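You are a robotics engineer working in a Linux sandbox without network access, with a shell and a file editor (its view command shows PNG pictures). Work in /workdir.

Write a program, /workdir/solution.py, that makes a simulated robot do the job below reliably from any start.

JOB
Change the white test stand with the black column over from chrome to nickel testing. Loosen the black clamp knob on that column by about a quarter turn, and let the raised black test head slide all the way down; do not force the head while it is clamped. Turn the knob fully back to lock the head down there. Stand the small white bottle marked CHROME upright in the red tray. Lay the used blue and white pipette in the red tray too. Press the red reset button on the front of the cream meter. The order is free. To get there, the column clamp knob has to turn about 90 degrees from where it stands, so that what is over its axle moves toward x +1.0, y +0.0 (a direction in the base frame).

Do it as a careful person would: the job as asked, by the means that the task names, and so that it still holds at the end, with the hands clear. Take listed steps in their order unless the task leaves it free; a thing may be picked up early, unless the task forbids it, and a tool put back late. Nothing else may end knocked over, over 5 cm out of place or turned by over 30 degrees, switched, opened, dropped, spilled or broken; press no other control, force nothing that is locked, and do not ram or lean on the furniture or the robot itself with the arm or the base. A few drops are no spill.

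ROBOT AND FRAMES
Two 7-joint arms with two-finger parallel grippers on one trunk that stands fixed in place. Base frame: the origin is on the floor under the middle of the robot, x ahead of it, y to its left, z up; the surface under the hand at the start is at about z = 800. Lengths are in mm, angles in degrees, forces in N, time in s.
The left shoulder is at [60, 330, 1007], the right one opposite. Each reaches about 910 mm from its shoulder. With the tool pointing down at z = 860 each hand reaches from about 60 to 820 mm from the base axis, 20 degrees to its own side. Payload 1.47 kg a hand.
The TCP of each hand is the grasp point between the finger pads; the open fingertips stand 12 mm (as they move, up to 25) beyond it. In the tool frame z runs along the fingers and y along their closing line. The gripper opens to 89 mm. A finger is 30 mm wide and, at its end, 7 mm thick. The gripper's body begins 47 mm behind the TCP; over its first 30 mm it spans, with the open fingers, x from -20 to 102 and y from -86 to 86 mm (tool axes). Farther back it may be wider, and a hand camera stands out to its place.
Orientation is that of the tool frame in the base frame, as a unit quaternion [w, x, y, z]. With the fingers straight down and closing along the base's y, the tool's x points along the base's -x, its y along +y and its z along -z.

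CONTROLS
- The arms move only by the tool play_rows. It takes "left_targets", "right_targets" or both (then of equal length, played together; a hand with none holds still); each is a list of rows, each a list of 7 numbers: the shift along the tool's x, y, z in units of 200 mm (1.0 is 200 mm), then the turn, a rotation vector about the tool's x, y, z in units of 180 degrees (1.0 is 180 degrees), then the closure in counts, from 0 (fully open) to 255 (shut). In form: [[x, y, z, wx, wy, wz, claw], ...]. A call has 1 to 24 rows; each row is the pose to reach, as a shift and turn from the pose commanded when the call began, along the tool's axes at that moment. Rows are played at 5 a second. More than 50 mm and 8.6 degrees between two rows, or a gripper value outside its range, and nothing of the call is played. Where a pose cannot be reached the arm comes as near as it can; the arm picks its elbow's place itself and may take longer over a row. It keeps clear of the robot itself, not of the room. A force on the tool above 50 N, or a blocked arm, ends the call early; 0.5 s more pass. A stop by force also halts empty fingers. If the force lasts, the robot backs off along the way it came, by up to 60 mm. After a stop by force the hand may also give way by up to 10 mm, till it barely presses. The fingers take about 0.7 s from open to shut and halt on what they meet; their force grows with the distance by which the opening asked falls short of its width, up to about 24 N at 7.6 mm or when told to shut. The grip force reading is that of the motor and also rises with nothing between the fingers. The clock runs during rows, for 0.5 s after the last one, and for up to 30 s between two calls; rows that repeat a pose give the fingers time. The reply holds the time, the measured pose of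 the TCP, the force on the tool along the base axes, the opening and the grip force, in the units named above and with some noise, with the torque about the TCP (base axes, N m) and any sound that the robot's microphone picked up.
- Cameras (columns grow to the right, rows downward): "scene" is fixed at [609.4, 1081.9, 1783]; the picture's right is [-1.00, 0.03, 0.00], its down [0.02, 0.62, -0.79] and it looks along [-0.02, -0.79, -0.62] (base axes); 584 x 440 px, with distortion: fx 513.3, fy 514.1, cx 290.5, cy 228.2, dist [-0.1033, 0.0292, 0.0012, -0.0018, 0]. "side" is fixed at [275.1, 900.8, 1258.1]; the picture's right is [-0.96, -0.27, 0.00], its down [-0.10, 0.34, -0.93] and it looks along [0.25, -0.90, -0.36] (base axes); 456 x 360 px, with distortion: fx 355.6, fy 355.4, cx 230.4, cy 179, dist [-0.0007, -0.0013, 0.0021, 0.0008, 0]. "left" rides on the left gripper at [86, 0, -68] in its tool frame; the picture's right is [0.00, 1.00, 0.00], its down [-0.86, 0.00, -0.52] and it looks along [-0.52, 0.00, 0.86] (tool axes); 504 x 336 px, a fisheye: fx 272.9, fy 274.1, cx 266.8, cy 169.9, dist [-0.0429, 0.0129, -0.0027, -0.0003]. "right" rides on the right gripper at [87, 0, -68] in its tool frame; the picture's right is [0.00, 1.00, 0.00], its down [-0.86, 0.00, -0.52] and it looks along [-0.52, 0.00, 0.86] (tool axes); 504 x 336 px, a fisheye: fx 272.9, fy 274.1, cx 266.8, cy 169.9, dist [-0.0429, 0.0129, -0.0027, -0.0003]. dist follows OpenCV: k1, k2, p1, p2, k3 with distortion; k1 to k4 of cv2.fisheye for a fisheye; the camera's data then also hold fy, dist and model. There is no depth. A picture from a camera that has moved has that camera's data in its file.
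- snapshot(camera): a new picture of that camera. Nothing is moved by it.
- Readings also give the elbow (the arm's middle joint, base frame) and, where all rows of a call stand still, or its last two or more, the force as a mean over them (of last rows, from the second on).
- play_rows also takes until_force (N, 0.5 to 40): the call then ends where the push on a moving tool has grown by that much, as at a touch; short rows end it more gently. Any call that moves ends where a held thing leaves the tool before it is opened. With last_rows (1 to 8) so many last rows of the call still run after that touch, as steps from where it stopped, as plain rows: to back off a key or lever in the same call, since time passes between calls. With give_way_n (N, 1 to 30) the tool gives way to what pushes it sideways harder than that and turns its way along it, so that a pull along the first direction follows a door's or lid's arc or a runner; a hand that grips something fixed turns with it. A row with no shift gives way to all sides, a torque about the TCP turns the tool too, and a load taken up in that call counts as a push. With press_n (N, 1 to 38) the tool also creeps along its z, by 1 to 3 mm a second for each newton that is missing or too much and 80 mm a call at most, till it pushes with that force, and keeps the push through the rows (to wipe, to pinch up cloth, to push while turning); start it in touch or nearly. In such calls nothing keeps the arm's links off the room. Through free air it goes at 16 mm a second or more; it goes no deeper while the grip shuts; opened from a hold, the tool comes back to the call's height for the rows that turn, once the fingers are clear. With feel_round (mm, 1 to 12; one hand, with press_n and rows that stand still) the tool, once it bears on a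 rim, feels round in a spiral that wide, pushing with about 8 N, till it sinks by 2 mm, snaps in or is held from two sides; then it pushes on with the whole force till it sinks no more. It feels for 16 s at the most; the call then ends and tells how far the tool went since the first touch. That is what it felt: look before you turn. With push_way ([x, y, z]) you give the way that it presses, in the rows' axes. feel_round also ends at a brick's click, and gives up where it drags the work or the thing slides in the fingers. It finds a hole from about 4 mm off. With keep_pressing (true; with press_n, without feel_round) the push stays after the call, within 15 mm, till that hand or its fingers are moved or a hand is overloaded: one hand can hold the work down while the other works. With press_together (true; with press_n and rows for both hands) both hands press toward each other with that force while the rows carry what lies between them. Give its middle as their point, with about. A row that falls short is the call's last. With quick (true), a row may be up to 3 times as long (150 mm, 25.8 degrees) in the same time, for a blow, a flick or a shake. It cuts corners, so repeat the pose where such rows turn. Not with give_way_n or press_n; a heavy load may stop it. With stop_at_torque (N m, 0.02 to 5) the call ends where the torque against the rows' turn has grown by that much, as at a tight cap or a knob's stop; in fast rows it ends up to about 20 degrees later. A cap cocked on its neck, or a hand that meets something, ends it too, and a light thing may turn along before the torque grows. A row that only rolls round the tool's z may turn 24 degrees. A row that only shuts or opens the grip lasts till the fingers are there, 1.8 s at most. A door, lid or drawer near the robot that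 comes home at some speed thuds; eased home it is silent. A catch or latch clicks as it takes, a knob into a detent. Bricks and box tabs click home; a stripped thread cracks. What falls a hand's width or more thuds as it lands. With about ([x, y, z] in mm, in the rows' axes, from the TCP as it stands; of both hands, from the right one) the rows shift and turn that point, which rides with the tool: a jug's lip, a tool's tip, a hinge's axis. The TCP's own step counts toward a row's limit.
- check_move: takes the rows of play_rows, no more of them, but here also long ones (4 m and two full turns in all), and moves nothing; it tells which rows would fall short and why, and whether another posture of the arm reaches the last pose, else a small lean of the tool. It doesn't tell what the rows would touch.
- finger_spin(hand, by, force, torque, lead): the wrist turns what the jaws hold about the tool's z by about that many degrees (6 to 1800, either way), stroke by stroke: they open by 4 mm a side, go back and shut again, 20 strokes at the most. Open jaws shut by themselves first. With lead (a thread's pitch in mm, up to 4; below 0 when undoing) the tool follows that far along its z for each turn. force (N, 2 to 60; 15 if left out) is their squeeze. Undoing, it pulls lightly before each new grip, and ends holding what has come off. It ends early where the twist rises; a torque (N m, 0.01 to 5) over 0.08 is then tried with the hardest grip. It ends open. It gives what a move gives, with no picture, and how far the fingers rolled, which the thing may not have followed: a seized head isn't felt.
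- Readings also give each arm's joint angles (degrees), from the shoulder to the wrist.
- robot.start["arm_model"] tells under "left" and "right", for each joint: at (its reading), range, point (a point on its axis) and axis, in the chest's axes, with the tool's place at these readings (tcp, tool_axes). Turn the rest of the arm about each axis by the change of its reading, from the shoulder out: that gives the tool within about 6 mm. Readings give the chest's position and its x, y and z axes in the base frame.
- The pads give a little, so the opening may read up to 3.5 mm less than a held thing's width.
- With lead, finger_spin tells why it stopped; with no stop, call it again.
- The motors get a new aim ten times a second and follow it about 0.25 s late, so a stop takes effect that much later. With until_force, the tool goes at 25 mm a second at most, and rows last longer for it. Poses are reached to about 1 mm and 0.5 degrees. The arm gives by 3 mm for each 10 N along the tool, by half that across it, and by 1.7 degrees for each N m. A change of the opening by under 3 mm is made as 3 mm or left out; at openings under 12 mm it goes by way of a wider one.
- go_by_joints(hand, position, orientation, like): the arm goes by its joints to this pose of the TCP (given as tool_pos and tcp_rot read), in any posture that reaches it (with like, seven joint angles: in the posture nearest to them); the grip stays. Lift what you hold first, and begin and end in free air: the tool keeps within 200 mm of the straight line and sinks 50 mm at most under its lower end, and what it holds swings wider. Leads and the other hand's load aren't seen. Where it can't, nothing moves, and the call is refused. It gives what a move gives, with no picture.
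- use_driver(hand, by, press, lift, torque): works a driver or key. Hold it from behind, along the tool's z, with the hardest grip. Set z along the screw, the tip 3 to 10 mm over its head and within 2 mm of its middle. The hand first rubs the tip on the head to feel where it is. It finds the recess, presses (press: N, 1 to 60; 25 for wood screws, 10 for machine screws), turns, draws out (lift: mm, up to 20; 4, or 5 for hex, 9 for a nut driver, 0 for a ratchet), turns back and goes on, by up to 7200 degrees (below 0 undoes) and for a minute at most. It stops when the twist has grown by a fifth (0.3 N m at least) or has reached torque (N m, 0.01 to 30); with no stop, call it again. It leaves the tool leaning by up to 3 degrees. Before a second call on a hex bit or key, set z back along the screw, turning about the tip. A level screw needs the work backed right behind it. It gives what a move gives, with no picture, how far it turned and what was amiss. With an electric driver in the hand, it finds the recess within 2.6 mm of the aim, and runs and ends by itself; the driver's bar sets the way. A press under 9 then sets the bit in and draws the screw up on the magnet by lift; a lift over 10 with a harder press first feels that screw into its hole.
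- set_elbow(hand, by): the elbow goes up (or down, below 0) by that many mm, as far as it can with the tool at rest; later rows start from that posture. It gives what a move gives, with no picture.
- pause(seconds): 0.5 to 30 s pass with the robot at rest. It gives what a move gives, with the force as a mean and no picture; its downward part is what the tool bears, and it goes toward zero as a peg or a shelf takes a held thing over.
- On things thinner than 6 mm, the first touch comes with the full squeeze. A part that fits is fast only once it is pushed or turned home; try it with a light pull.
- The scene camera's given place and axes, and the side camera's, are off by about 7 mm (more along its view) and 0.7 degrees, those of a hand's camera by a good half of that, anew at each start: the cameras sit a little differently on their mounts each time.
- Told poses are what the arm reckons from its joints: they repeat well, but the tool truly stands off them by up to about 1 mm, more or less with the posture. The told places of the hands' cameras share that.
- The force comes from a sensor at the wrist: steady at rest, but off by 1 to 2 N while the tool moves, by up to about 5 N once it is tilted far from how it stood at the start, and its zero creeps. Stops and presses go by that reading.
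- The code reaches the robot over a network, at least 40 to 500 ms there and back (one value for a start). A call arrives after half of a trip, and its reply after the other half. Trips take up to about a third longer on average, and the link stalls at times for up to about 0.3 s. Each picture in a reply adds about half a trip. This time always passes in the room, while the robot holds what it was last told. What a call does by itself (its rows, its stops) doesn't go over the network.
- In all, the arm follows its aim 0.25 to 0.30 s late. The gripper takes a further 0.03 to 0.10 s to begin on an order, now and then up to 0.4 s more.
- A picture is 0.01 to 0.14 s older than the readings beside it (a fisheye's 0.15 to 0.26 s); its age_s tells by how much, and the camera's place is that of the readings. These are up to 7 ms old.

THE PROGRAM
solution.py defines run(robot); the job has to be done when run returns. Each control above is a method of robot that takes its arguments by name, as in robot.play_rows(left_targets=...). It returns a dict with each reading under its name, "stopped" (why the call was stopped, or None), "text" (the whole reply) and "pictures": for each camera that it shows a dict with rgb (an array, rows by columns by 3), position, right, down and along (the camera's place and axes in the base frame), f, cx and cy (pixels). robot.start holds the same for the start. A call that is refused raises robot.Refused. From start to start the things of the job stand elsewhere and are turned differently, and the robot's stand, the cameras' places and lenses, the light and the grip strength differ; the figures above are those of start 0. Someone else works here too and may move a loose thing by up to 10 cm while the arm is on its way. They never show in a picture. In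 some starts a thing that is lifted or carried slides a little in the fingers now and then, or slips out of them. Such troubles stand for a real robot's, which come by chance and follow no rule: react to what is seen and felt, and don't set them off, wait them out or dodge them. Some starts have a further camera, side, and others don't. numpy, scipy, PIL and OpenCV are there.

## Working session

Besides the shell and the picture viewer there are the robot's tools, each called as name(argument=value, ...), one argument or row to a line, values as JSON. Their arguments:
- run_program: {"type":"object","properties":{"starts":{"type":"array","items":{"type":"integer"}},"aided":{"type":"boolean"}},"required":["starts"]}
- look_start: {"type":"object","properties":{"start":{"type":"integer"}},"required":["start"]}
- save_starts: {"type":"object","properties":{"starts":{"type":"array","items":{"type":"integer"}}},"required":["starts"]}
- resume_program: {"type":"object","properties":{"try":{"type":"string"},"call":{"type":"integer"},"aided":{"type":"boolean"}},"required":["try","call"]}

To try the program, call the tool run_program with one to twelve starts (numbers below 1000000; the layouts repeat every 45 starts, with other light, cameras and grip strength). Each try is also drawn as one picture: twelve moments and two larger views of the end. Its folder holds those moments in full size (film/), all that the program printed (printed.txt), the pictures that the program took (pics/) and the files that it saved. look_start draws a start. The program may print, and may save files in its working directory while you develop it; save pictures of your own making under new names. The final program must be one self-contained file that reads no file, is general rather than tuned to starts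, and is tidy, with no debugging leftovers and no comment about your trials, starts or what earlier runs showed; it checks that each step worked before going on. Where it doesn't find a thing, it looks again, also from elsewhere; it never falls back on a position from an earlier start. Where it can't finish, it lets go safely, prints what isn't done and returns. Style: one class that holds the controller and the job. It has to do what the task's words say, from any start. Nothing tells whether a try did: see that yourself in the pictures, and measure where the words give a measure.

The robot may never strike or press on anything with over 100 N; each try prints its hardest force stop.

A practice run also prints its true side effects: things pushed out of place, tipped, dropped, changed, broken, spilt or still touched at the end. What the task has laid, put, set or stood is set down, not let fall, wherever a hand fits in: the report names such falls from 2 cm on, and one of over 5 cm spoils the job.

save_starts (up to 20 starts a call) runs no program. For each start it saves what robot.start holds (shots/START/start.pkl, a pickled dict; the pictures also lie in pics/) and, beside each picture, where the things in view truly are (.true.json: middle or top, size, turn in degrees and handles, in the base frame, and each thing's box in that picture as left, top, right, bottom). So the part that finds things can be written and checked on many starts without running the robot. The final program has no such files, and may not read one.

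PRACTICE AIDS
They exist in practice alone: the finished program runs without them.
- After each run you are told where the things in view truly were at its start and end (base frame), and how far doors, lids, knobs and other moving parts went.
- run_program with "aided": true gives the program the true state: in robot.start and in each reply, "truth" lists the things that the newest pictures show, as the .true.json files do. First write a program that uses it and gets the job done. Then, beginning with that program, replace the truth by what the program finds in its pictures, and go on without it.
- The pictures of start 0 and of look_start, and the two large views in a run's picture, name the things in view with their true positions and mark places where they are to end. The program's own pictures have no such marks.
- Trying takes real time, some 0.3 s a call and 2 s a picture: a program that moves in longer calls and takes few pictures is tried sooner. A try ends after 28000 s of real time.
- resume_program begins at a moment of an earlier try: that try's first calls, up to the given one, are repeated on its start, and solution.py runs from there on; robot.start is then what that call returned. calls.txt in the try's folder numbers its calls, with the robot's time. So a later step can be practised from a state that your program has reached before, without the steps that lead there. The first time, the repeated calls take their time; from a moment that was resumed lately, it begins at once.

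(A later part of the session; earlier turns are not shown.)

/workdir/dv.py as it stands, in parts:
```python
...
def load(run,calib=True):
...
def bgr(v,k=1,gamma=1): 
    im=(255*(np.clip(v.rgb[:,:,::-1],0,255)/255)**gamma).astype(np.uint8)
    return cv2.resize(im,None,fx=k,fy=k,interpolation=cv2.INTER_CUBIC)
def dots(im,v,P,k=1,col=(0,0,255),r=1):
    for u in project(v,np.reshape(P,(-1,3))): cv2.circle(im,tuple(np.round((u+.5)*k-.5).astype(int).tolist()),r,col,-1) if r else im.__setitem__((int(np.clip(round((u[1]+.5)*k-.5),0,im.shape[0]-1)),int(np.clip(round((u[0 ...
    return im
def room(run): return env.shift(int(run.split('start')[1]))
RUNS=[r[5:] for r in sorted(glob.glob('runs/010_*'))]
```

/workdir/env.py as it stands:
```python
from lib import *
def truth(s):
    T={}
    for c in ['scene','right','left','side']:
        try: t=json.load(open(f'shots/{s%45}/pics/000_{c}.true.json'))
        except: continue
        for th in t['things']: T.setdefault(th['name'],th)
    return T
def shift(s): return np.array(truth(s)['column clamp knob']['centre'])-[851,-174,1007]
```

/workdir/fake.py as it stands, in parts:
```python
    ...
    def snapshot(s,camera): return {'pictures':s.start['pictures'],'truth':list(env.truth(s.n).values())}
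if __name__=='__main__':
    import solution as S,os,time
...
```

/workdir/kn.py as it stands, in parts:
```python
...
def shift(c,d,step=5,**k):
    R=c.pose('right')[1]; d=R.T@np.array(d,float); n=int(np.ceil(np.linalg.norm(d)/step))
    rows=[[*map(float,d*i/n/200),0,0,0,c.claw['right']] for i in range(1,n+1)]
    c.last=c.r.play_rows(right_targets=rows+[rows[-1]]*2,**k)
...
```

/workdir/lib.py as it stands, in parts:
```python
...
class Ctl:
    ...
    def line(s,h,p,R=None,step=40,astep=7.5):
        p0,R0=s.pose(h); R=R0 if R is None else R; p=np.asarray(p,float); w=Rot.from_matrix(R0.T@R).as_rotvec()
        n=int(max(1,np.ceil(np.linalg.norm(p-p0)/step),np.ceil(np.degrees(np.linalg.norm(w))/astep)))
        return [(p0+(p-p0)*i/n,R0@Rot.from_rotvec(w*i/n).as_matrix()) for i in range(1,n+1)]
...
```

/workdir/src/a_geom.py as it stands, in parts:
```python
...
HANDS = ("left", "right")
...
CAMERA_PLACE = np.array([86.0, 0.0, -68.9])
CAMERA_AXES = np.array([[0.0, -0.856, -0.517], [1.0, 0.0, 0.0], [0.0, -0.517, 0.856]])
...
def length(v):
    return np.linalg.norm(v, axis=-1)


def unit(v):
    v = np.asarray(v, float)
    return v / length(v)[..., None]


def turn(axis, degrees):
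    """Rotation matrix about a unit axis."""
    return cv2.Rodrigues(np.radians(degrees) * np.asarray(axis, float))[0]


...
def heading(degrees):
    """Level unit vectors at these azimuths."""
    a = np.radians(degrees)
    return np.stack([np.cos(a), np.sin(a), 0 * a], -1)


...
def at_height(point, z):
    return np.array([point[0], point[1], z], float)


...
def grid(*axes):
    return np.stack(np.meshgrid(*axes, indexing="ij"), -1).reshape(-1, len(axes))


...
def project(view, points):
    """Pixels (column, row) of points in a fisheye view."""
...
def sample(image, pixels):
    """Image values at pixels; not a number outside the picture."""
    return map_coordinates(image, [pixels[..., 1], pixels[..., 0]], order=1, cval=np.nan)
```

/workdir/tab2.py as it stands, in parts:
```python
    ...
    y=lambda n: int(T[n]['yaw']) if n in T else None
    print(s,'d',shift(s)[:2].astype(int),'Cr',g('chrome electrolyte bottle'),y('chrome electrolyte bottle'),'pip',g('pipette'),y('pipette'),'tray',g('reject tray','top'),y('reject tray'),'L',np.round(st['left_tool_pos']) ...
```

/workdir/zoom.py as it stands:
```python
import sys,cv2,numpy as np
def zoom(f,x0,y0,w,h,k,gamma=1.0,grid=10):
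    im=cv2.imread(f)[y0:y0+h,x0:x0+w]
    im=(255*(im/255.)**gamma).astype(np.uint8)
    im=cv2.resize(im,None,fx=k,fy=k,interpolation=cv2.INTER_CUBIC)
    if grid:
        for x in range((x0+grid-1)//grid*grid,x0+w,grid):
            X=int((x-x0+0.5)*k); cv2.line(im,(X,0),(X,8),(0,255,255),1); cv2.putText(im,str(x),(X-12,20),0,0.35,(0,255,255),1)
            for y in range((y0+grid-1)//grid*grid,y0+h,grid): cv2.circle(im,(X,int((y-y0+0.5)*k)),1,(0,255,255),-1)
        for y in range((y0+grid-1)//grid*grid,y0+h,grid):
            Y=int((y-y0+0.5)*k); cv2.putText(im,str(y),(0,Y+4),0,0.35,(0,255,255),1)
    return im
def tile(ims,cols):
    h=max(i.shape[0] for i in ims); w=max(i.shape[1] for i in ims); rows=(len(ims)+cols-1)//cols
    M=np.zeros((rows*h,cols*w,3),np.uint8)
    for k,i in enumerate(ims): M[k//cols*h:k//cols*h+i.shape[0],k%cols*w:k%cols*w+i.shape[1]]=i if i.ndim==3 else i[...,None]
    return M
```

View /workdir/v/a.png

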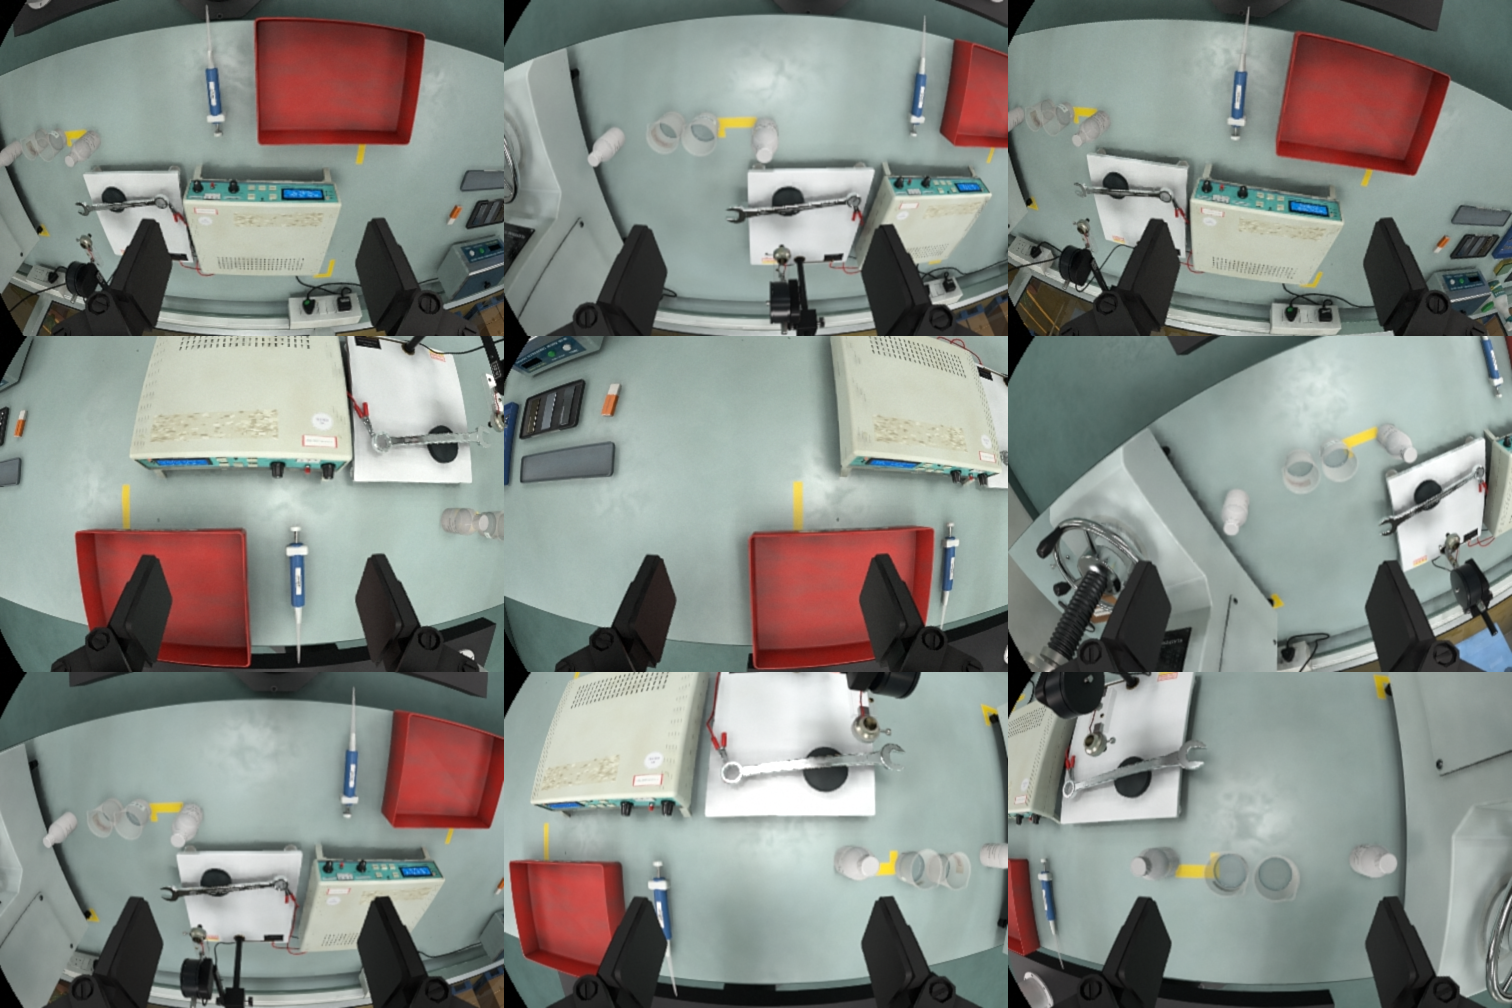

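View /workdir/v/b.png

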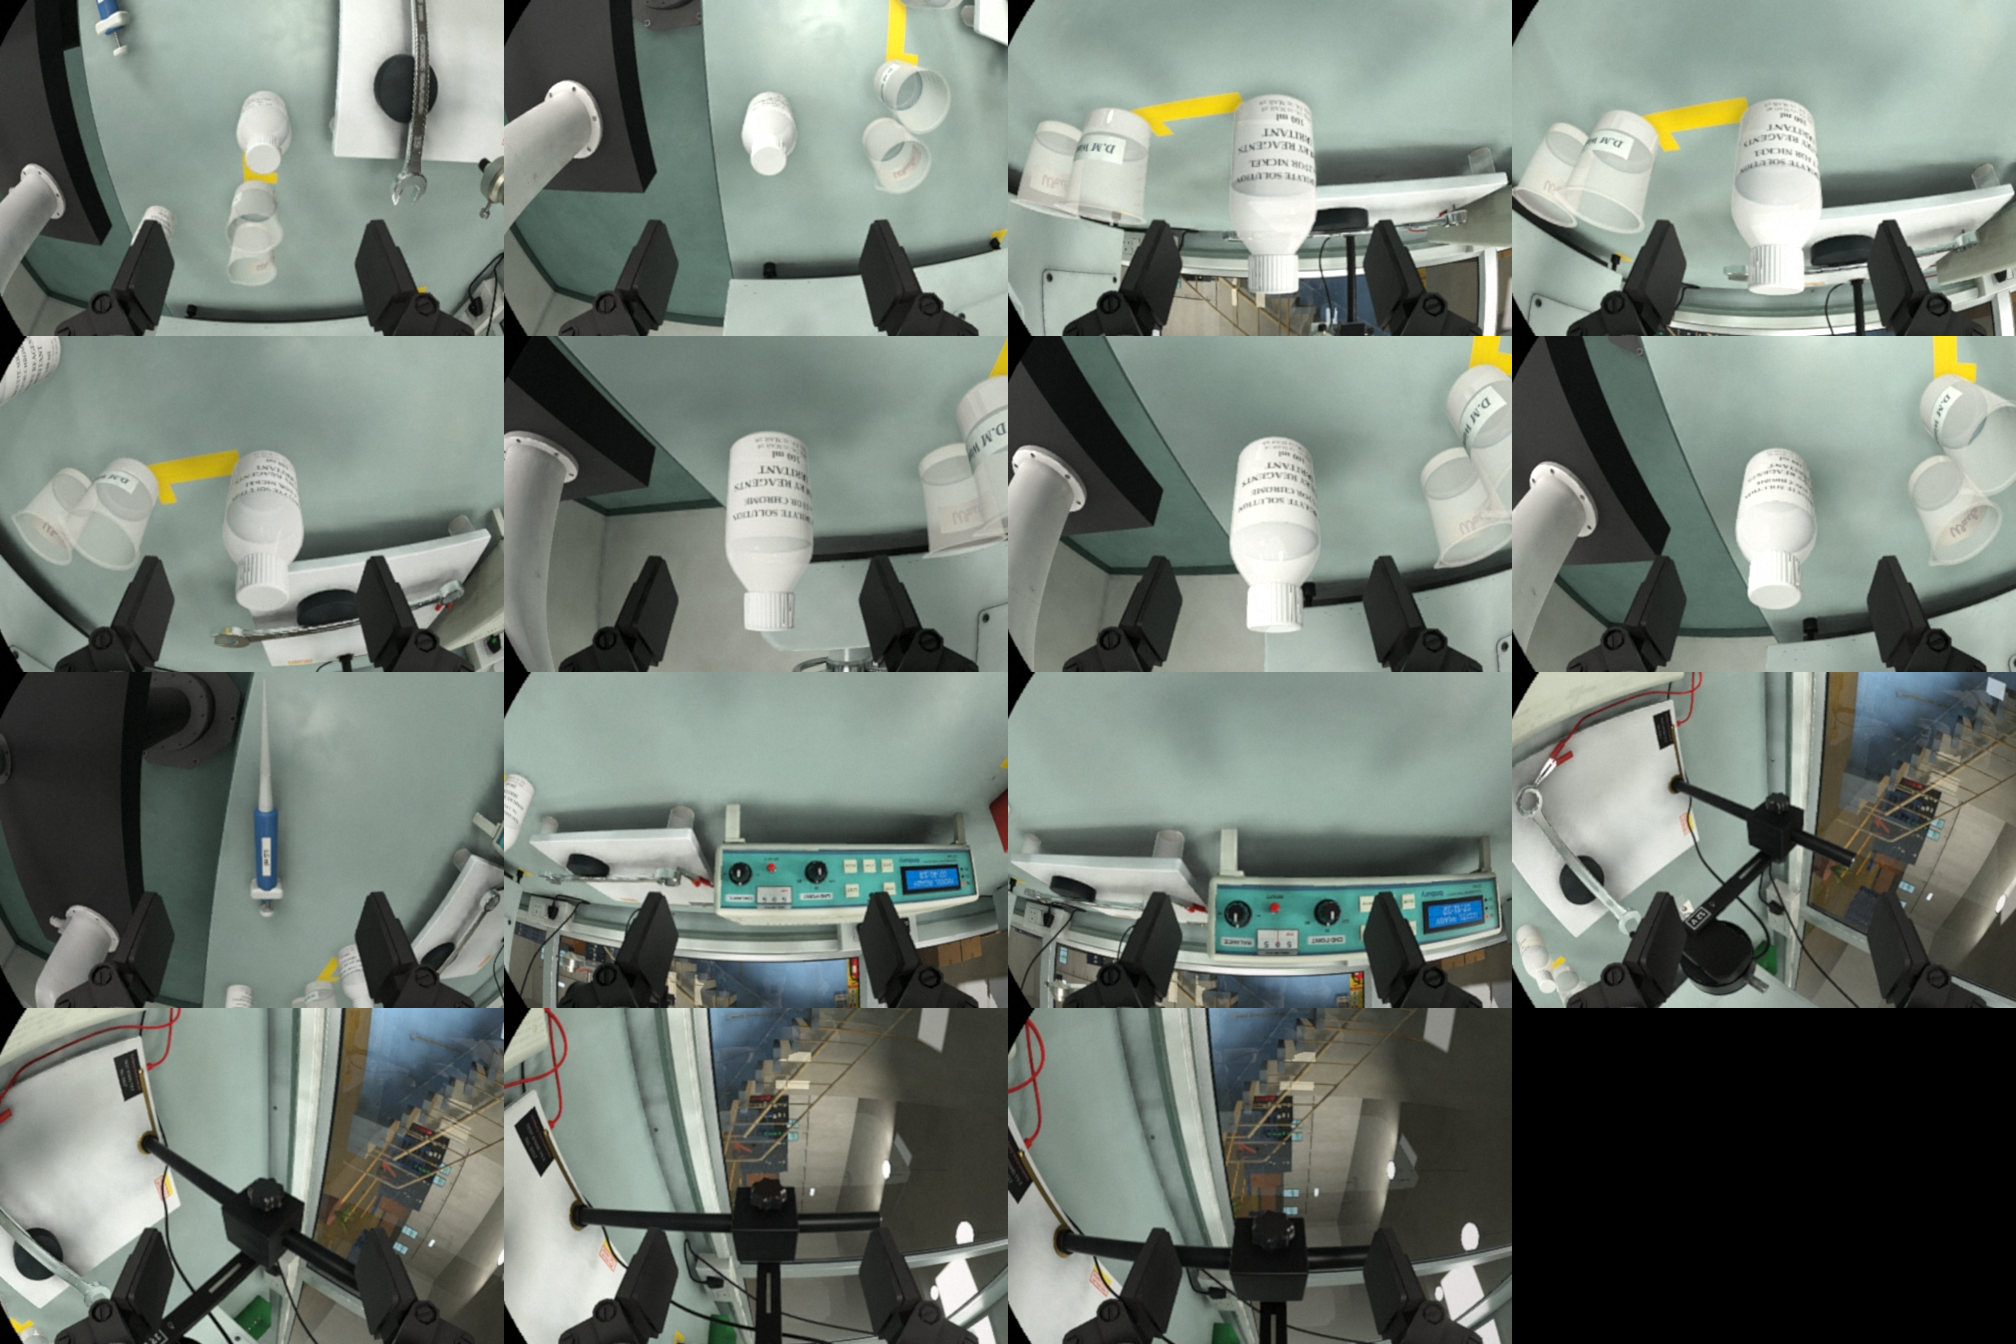

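```bash
cd /workdir && cat > t3.py <<'E'
from dv import *
def rect(v,o,ex,ey,nx,ny,k,tick=10):
    a,b=np.meshgrid(np.arange(nx[0],nx[1],1/k),np.arange(ny[1],ny[0],-1/k)); P=o+a[...,None]*ex+b[...,None]*ey
    u=project(v,P).astype(np.float32); im=cv2.remap(bgr(v),u[...,0],u[...,1],cv2.INTER_CUBIC)
    for x in range(-400,400,tick):
        X_=int((x-nx[0])*k)
        if 0<=X_<im.shape[1]: cv2.line(im,(X_,0),(X_,6),(0,0,255),1); (x%(2*tick)==0) and cv2.putText(im,str(x),(X_-10,18),0,.35,(0,0,255),1)
        Y_=int((ny[1]-x)*k)
        if 0<=Y_<im.shape[0]: cv2.line(im,(0,Y_),(6,Y_),(0,0,255),1); cv2.putText(im,str(x),(8,Y_+4),0,.35,(0,0,255),1)
    return im
if __name__=='__main__':
    ims=[]
    for r in RUNS[:6]:
        V=load(r); v=[v for v in V if v.tag=='pip'][0]; p=v.truth['pipette']; print(r,[v.mount[0] for v in V[:2]])
        ims.append(rect(v,at_height(p['centre'],811),heading(p['yaw']),heading(p['yaw']+90),(-125,160),(-25,25),3))
    V=load('010_start75'); v=[v for v in V if v.tag=='label1'][0]; b=np.array(v.truth['chrome electrolyte bottle']['centre']); 
    e=unit(np.cross(Z,v.place-b)); B=rect(v,at_height(b,800),e,Z,(-35,35),(-10,110),5)
    cv2.imwrite('v/a.png',tile([tile(ims,1),B],2)[:,:1250])
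E
python3 t3.py
```

```text
010_start52 [array([ 84.8,   0.6, -66.4]), array([ 88.1,  -1.7, -75.1])]
010_start56 [array([ 84.8,   0.4, -62.8]), array([ 84.8,  -0.4, -70.6])]
010_start71 [array([ 86.2,  -0.3, -71.3]), array([ 82. ,   0.9, -59.8])]
010_start75 [array([ 87.9,   0.3, -72.5]), array([ 88.8,   1.3, -73. ])]
010_start80 [array([ 87.3,   0.3, -71.7]), array([ 84.6,   1.6, -63. ])]
010_start83 [array([ 87.2,  -1.3, -68.4]), array([ 86.6,  -0.9, -68.4])]
```

View /workdir/v/a.png

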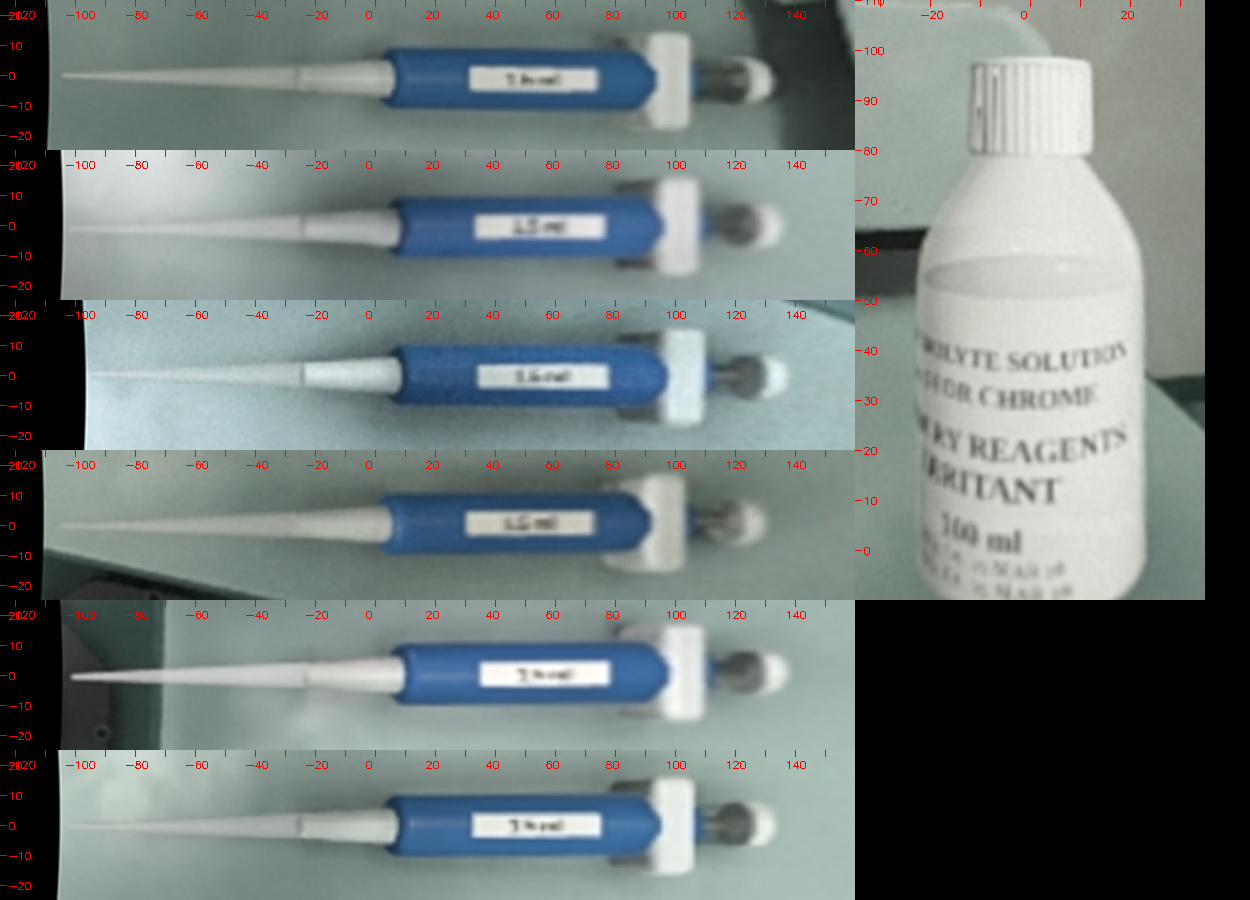

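```bash
cd /workdir && cat > t4.py <<'E'
from dv import *
ims=[]
for r in RUNS:
    V=load(r); row=[]
    for i,n in enumerate(('nickel','chrome')):
        L=[v for v in V if v.tag=='label%d'%i]
        for v in ([None]*3+L)[-3:]:
            if v is None: row.append(np.zeros((10,10,3),np.uint8)); continue
            t=v.truth[n+' electrolyte bottle']; b=at_height(t['centre'],0)
            s,z=np.meshgrid(np.arange(-18,36,.2),np.arange(850,815,-.2)); P=b+22*heading(t['yaw']-90+np.degrees(s/22))+z[...,None]*Z
            u=project(v,P).astype(np.float32); im=cv2.remap(bgr(v),u[...,0],u[...,1],cv2.INTER_CUBIC); row.append(im)
    ims+=row
cv2.imwrite('v/a.png',tile(ims,6))
E
python3 t4.py
```

```text
(no output)
```

View /workdir/v/a.png

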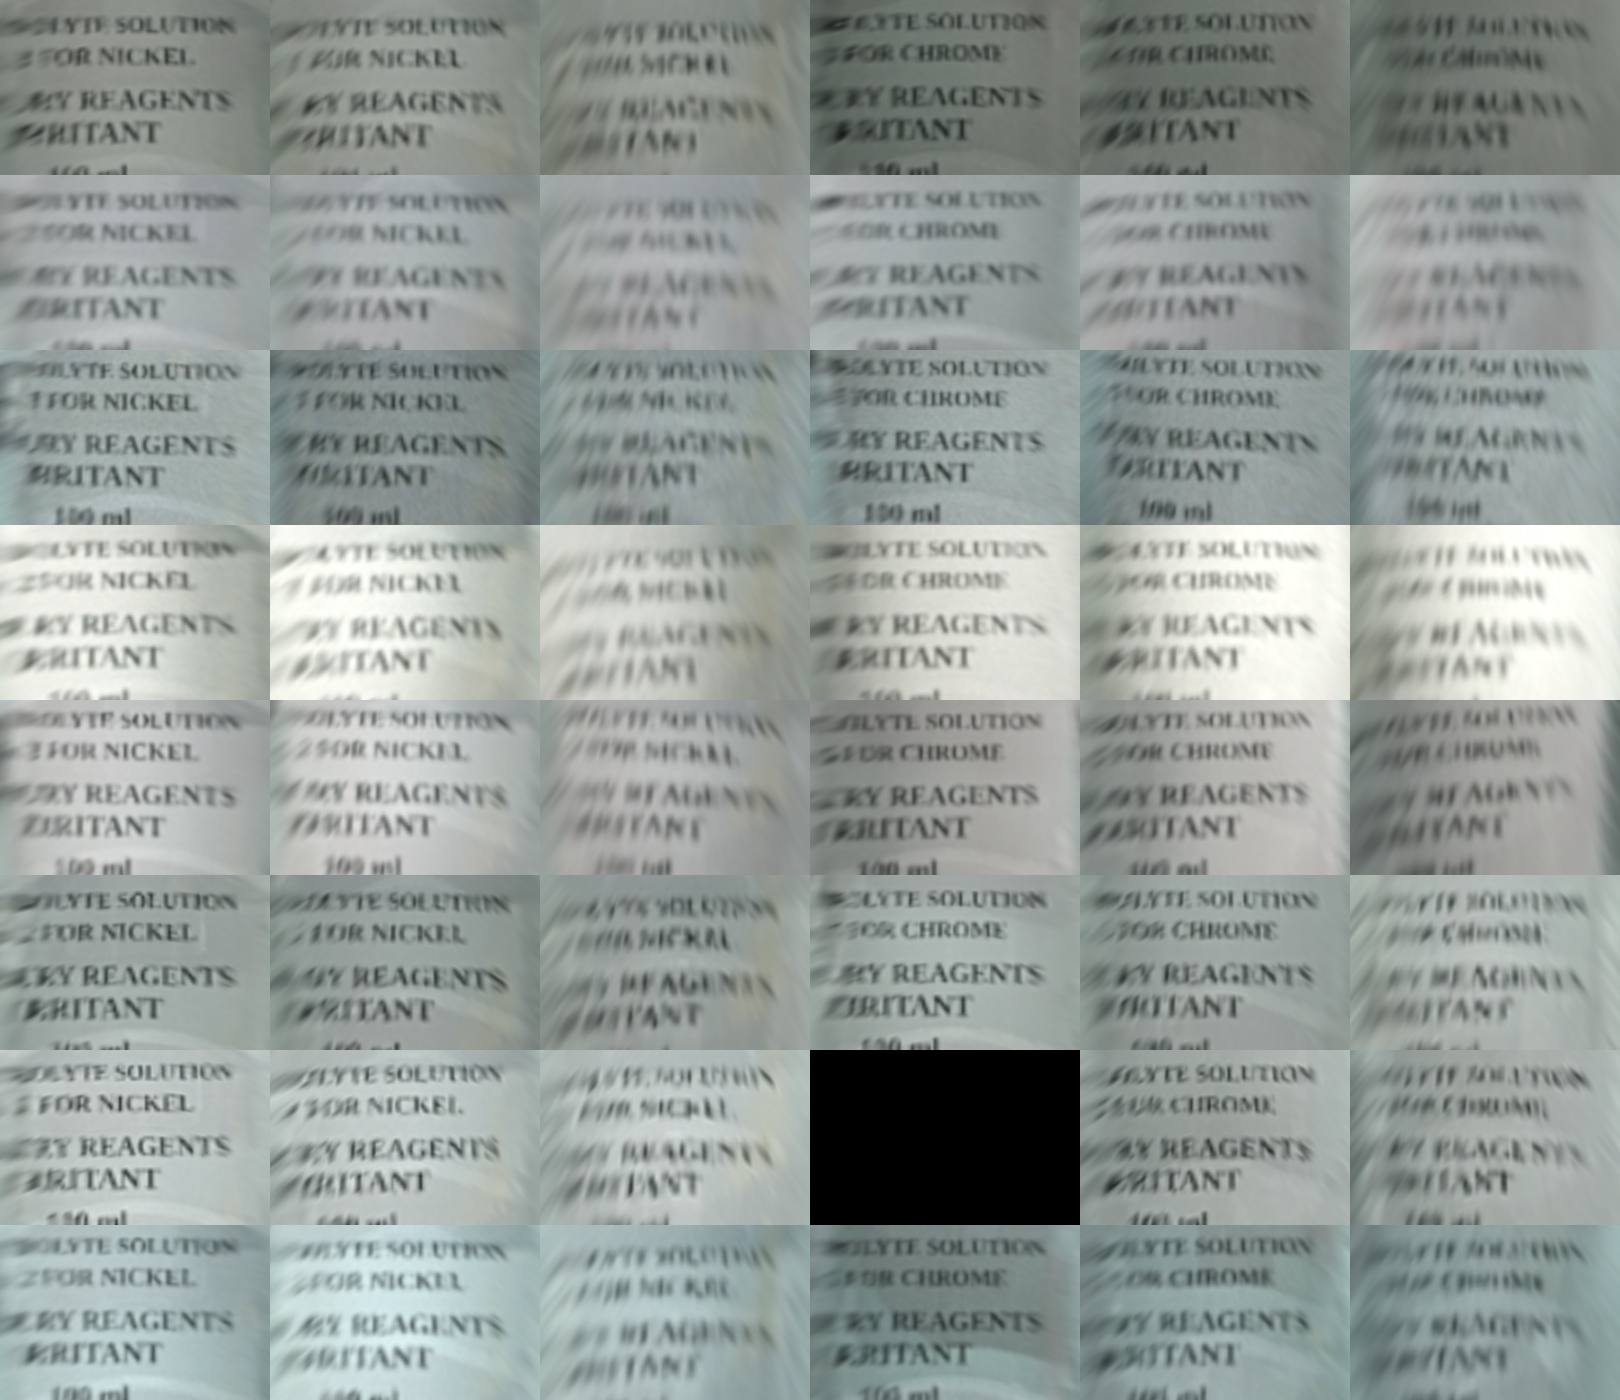

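```bash
cd /workdir && cat > t5.py <<'E'
from dv import *
import itertools
def wire(lo,hi,o=0,yaw=0):
    C=grid(*zip(lo,hi)).astype(float); P=[np.linspace(a,b,max(2,int(length(a-b)/6))) for a,b in itertools.combinations(C,2) if (a!=b).sum()==1]
    return o+np.vstack(P)@turn(Z,yaw).T
if __name__=='__main__':
    ims=[]
    for r,idx in (('010_start80',(5,8)),('010_start86',(1,5))):
        V=load(r); d=room(r)
        for i in idx:
            v=V[i]; im=bgr(v,1.6)
            dots(im,v,wire((365,-860,815),(900,-640,905),d),1.6,(0,0,255)); dots(im,v,wire((635,-850,905),(900,-650,1500),d),1.6,(255,0,0))
            dots(im,v,d+[474,-750,1009]+95*heading(np.arange(0,360,5.)),1.6,(0,255,0)); ims.append(im)
    cv2.imwrite('v/a.png',tile(ims,2))
    import lib
    ims=[]
    for s in (35,24):
        c=lib.load(f'shots/{s}/pics/000_side.png') if glob.glob(f'shots/{s}/pics/000_side.png') else lib.load(f'shots/{s}/pics/000_scene.png'); d=env.shift(s)
        im=cv2.resize(c.rgb[:,:,::-1],None,fx=1.6,fy=1.6)
        for P,col in ((wire((365,-860,815),(900,-640,905),d),(0,0,255)),(wire((635,-850,905),(900,-650,1500),d),(255,0,0)),(wire((400,-850,1290),(635,-650,1500),d),(0,255,0))):
            for u in c.project(P): cv2.circle(im,tuple((u*1.6).astype(int).tolist()),1,col,-1)
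        ims.append(im)
    cv2.imwrite('v/b.png',tile(ims,2))
E
python3 t5.py
```

```text
(no output)
```

View /workdir/v/a.png

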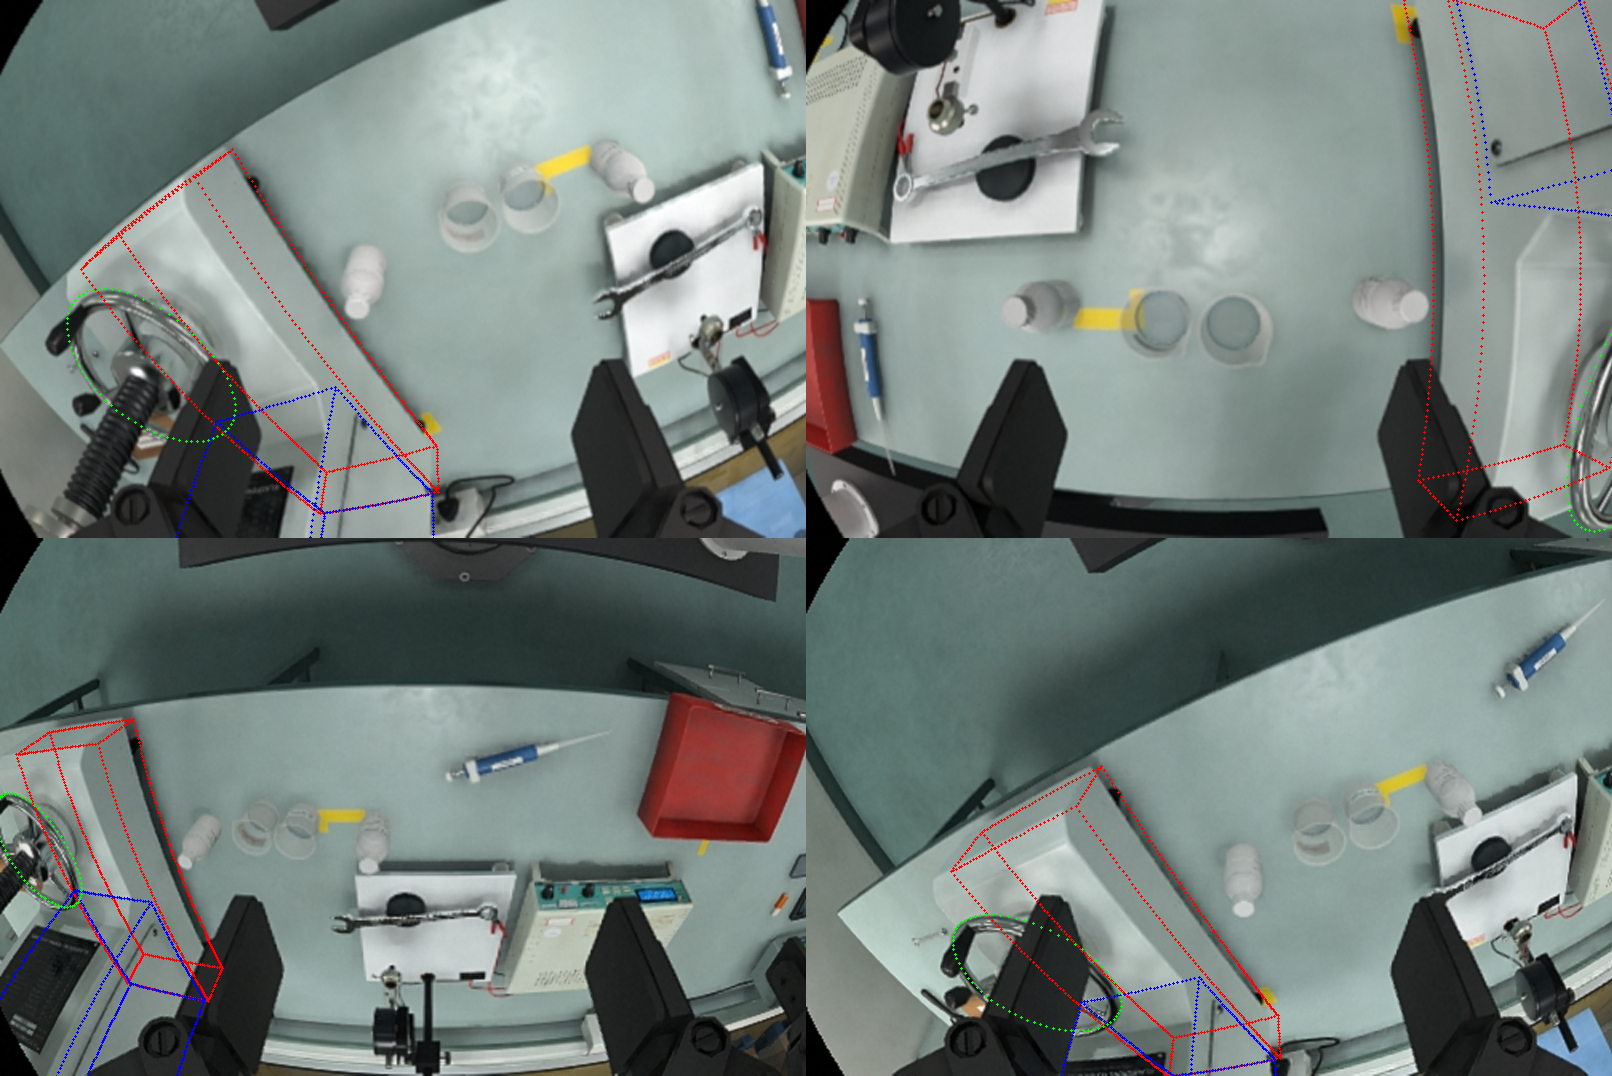

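View /workdir/v/b.png

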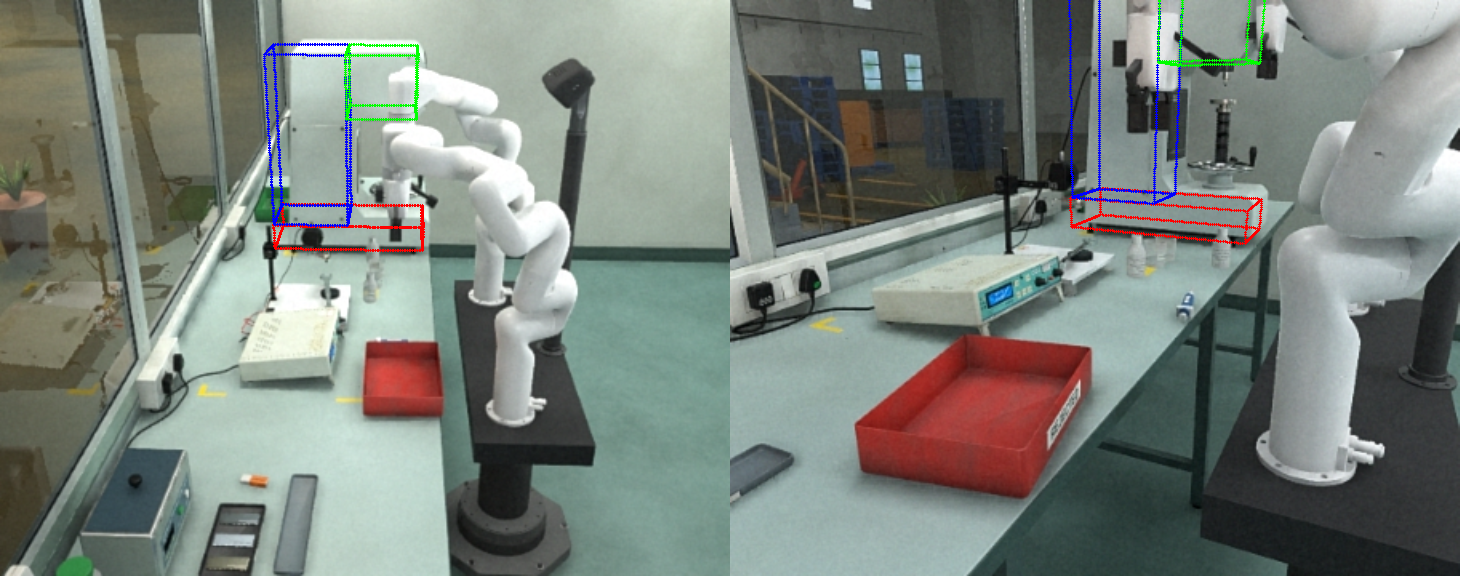

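```bash
cd /workdir && cat >> dv.py <<'E'
def shots(n):
    st=pickle.load(open(f'shots/{n}/start.pkl','rb')); V=[]
    for h in HANDS:
        p=st['pictures'][h]; w,*q=st[h+'_tcp_rot']; tool=np.array(st[h+'_tool_pos']),Rotation.from_quat([*q,w]).as_matrix()
        v=SimpleNamespace(hand=h,tool=tool,opening=89,rgb=p['rgb'].astype(np.float32),focal=np.array([p['f'],p['fy']]),centre=np.array([p['cx'],p['cy']]),bend=np.r_[p['dist'][::-1],1],tag='survey',truth=env.truth(n))
        v.place,v.axes=tool[0]+tool[1]@CAMERA_PLACE,tool[1]@CAMERA_AXES; V.append(v)
    return V
E
cat > t6.py <<'E'
from dv import *
np.set_printoptions(precision=2)
S={}; B=[]
for n in range(45):
    d=env.shift(n); T=env.truth(n)
    for v in shots(n):
        L=np.log(cv2.GaussianBlur(v.rgb,(0,0),0.7)+6); F=np.dstack([L[...,0]-L[...,1],L[...,2]-L[...,1],L[...,1]])
        u=project(v,grid(np.arange(350,520,8.),np.arange(-500,500,8.),[800.])); f=np.stack([sample(F[...,i],u) for i in range(3)],1); f=f[~np.isnan(f[:,0])]; f=f[f[:,0]<.4]; b=np.median(f,0); B.append(np.r_[b,np.percentile(f[:,0]-b[0],[10,90]),(f[:,2]>np.log(255)).mean()])
        p=T['pipette']; pts={'bottle':np.array(T['chrome electrolyte bottle']['centre']),'blue':at_height(p['centre'],811)+20*heading(p['yaw']),'tray':np.array(T['reject tray']['top']),'lcd':d+[622,147,879],'teal':d+[626,5,860],'cream':d+[700,60,893],'plate':d+[780,-150,836],'motor':d+[728,-256,1027],'beaker':d+[538,-415,840],'cone':at_height(p['centre'],811)-10*heading(p['yaw'])}
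        for k,P in pts.items():
            u=project(v,P[None])
            if 60<u[0,0]<480 and 0<u[0,1]<(335 if 190<u[0,0]<340 else 210): S.setdefault(k,[]).append([sample(F[...,i],u)[0]-b[i] for i in range(3)])
print(np.percentile(B,[0,10,50,90,100],axis=0))
for k,a in S.items(): print(k,len(a),*np.percentile(a,[3,50,97],axis=0).T)
E
python3 t6.py
```

```text
[[-0.19 -0.1   4.96 -0.03  0.01  0.  ]
 [-0.16 -0.08  5.11 -0.03  0.03  0.  ]
 [-0.12 -0.03  5.28 -0.02  0.05  0.  ]
 [-0.07 -0.    5.44 -0.01  0.07  0.1 ]
 [-0.04  0.02  5.55 -0.01  0.1   0.55]]
bottle 52 [0.05 0.08 0.11] [-0.01  0.01  0.04] [-0.16  0.03  0.21]
blue 90 [-0.41 -0.29 -0.08] [0.2  0.34 0.38] [-0.69 -0.43 -0.18]
tray 73 [0.8  0.95 1.08] [-0.06 -0.03  0.  ] [-1.05 -0.85 -0.66]
lcd 79 [-1.07 -0.76 -0.42] [0.   0.32 0.49] [-0.69 -0.37 -0.12]
teal 80 [-0.56 -0.52 -0.23] [-0.06 -0.03  0.01] [-0.55 -0.26 -0.11]
cream 50 [0.06 0.08 0.09] [-0.06 -0.04  0.  ] [-0.    0.14  0.2 ]
beaker 61 [0.02 0.05 0.08] [-0.02 -0.01  0.01] [-0.29 -0.11  0.01]
cone 88 [0.02 0.08 0.11] [-0.01  0.01  0.04] [-0.19  0.13  0.27]
plate 46 [0.06 0.08 0.12] [0.01 0.03 0.06] [0.08 0.19 0.27]
motor 42 [-0.07 -0.01  0.05] [0.03 0.05 0.09] [-1.88 -1.58 -1.18]
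```

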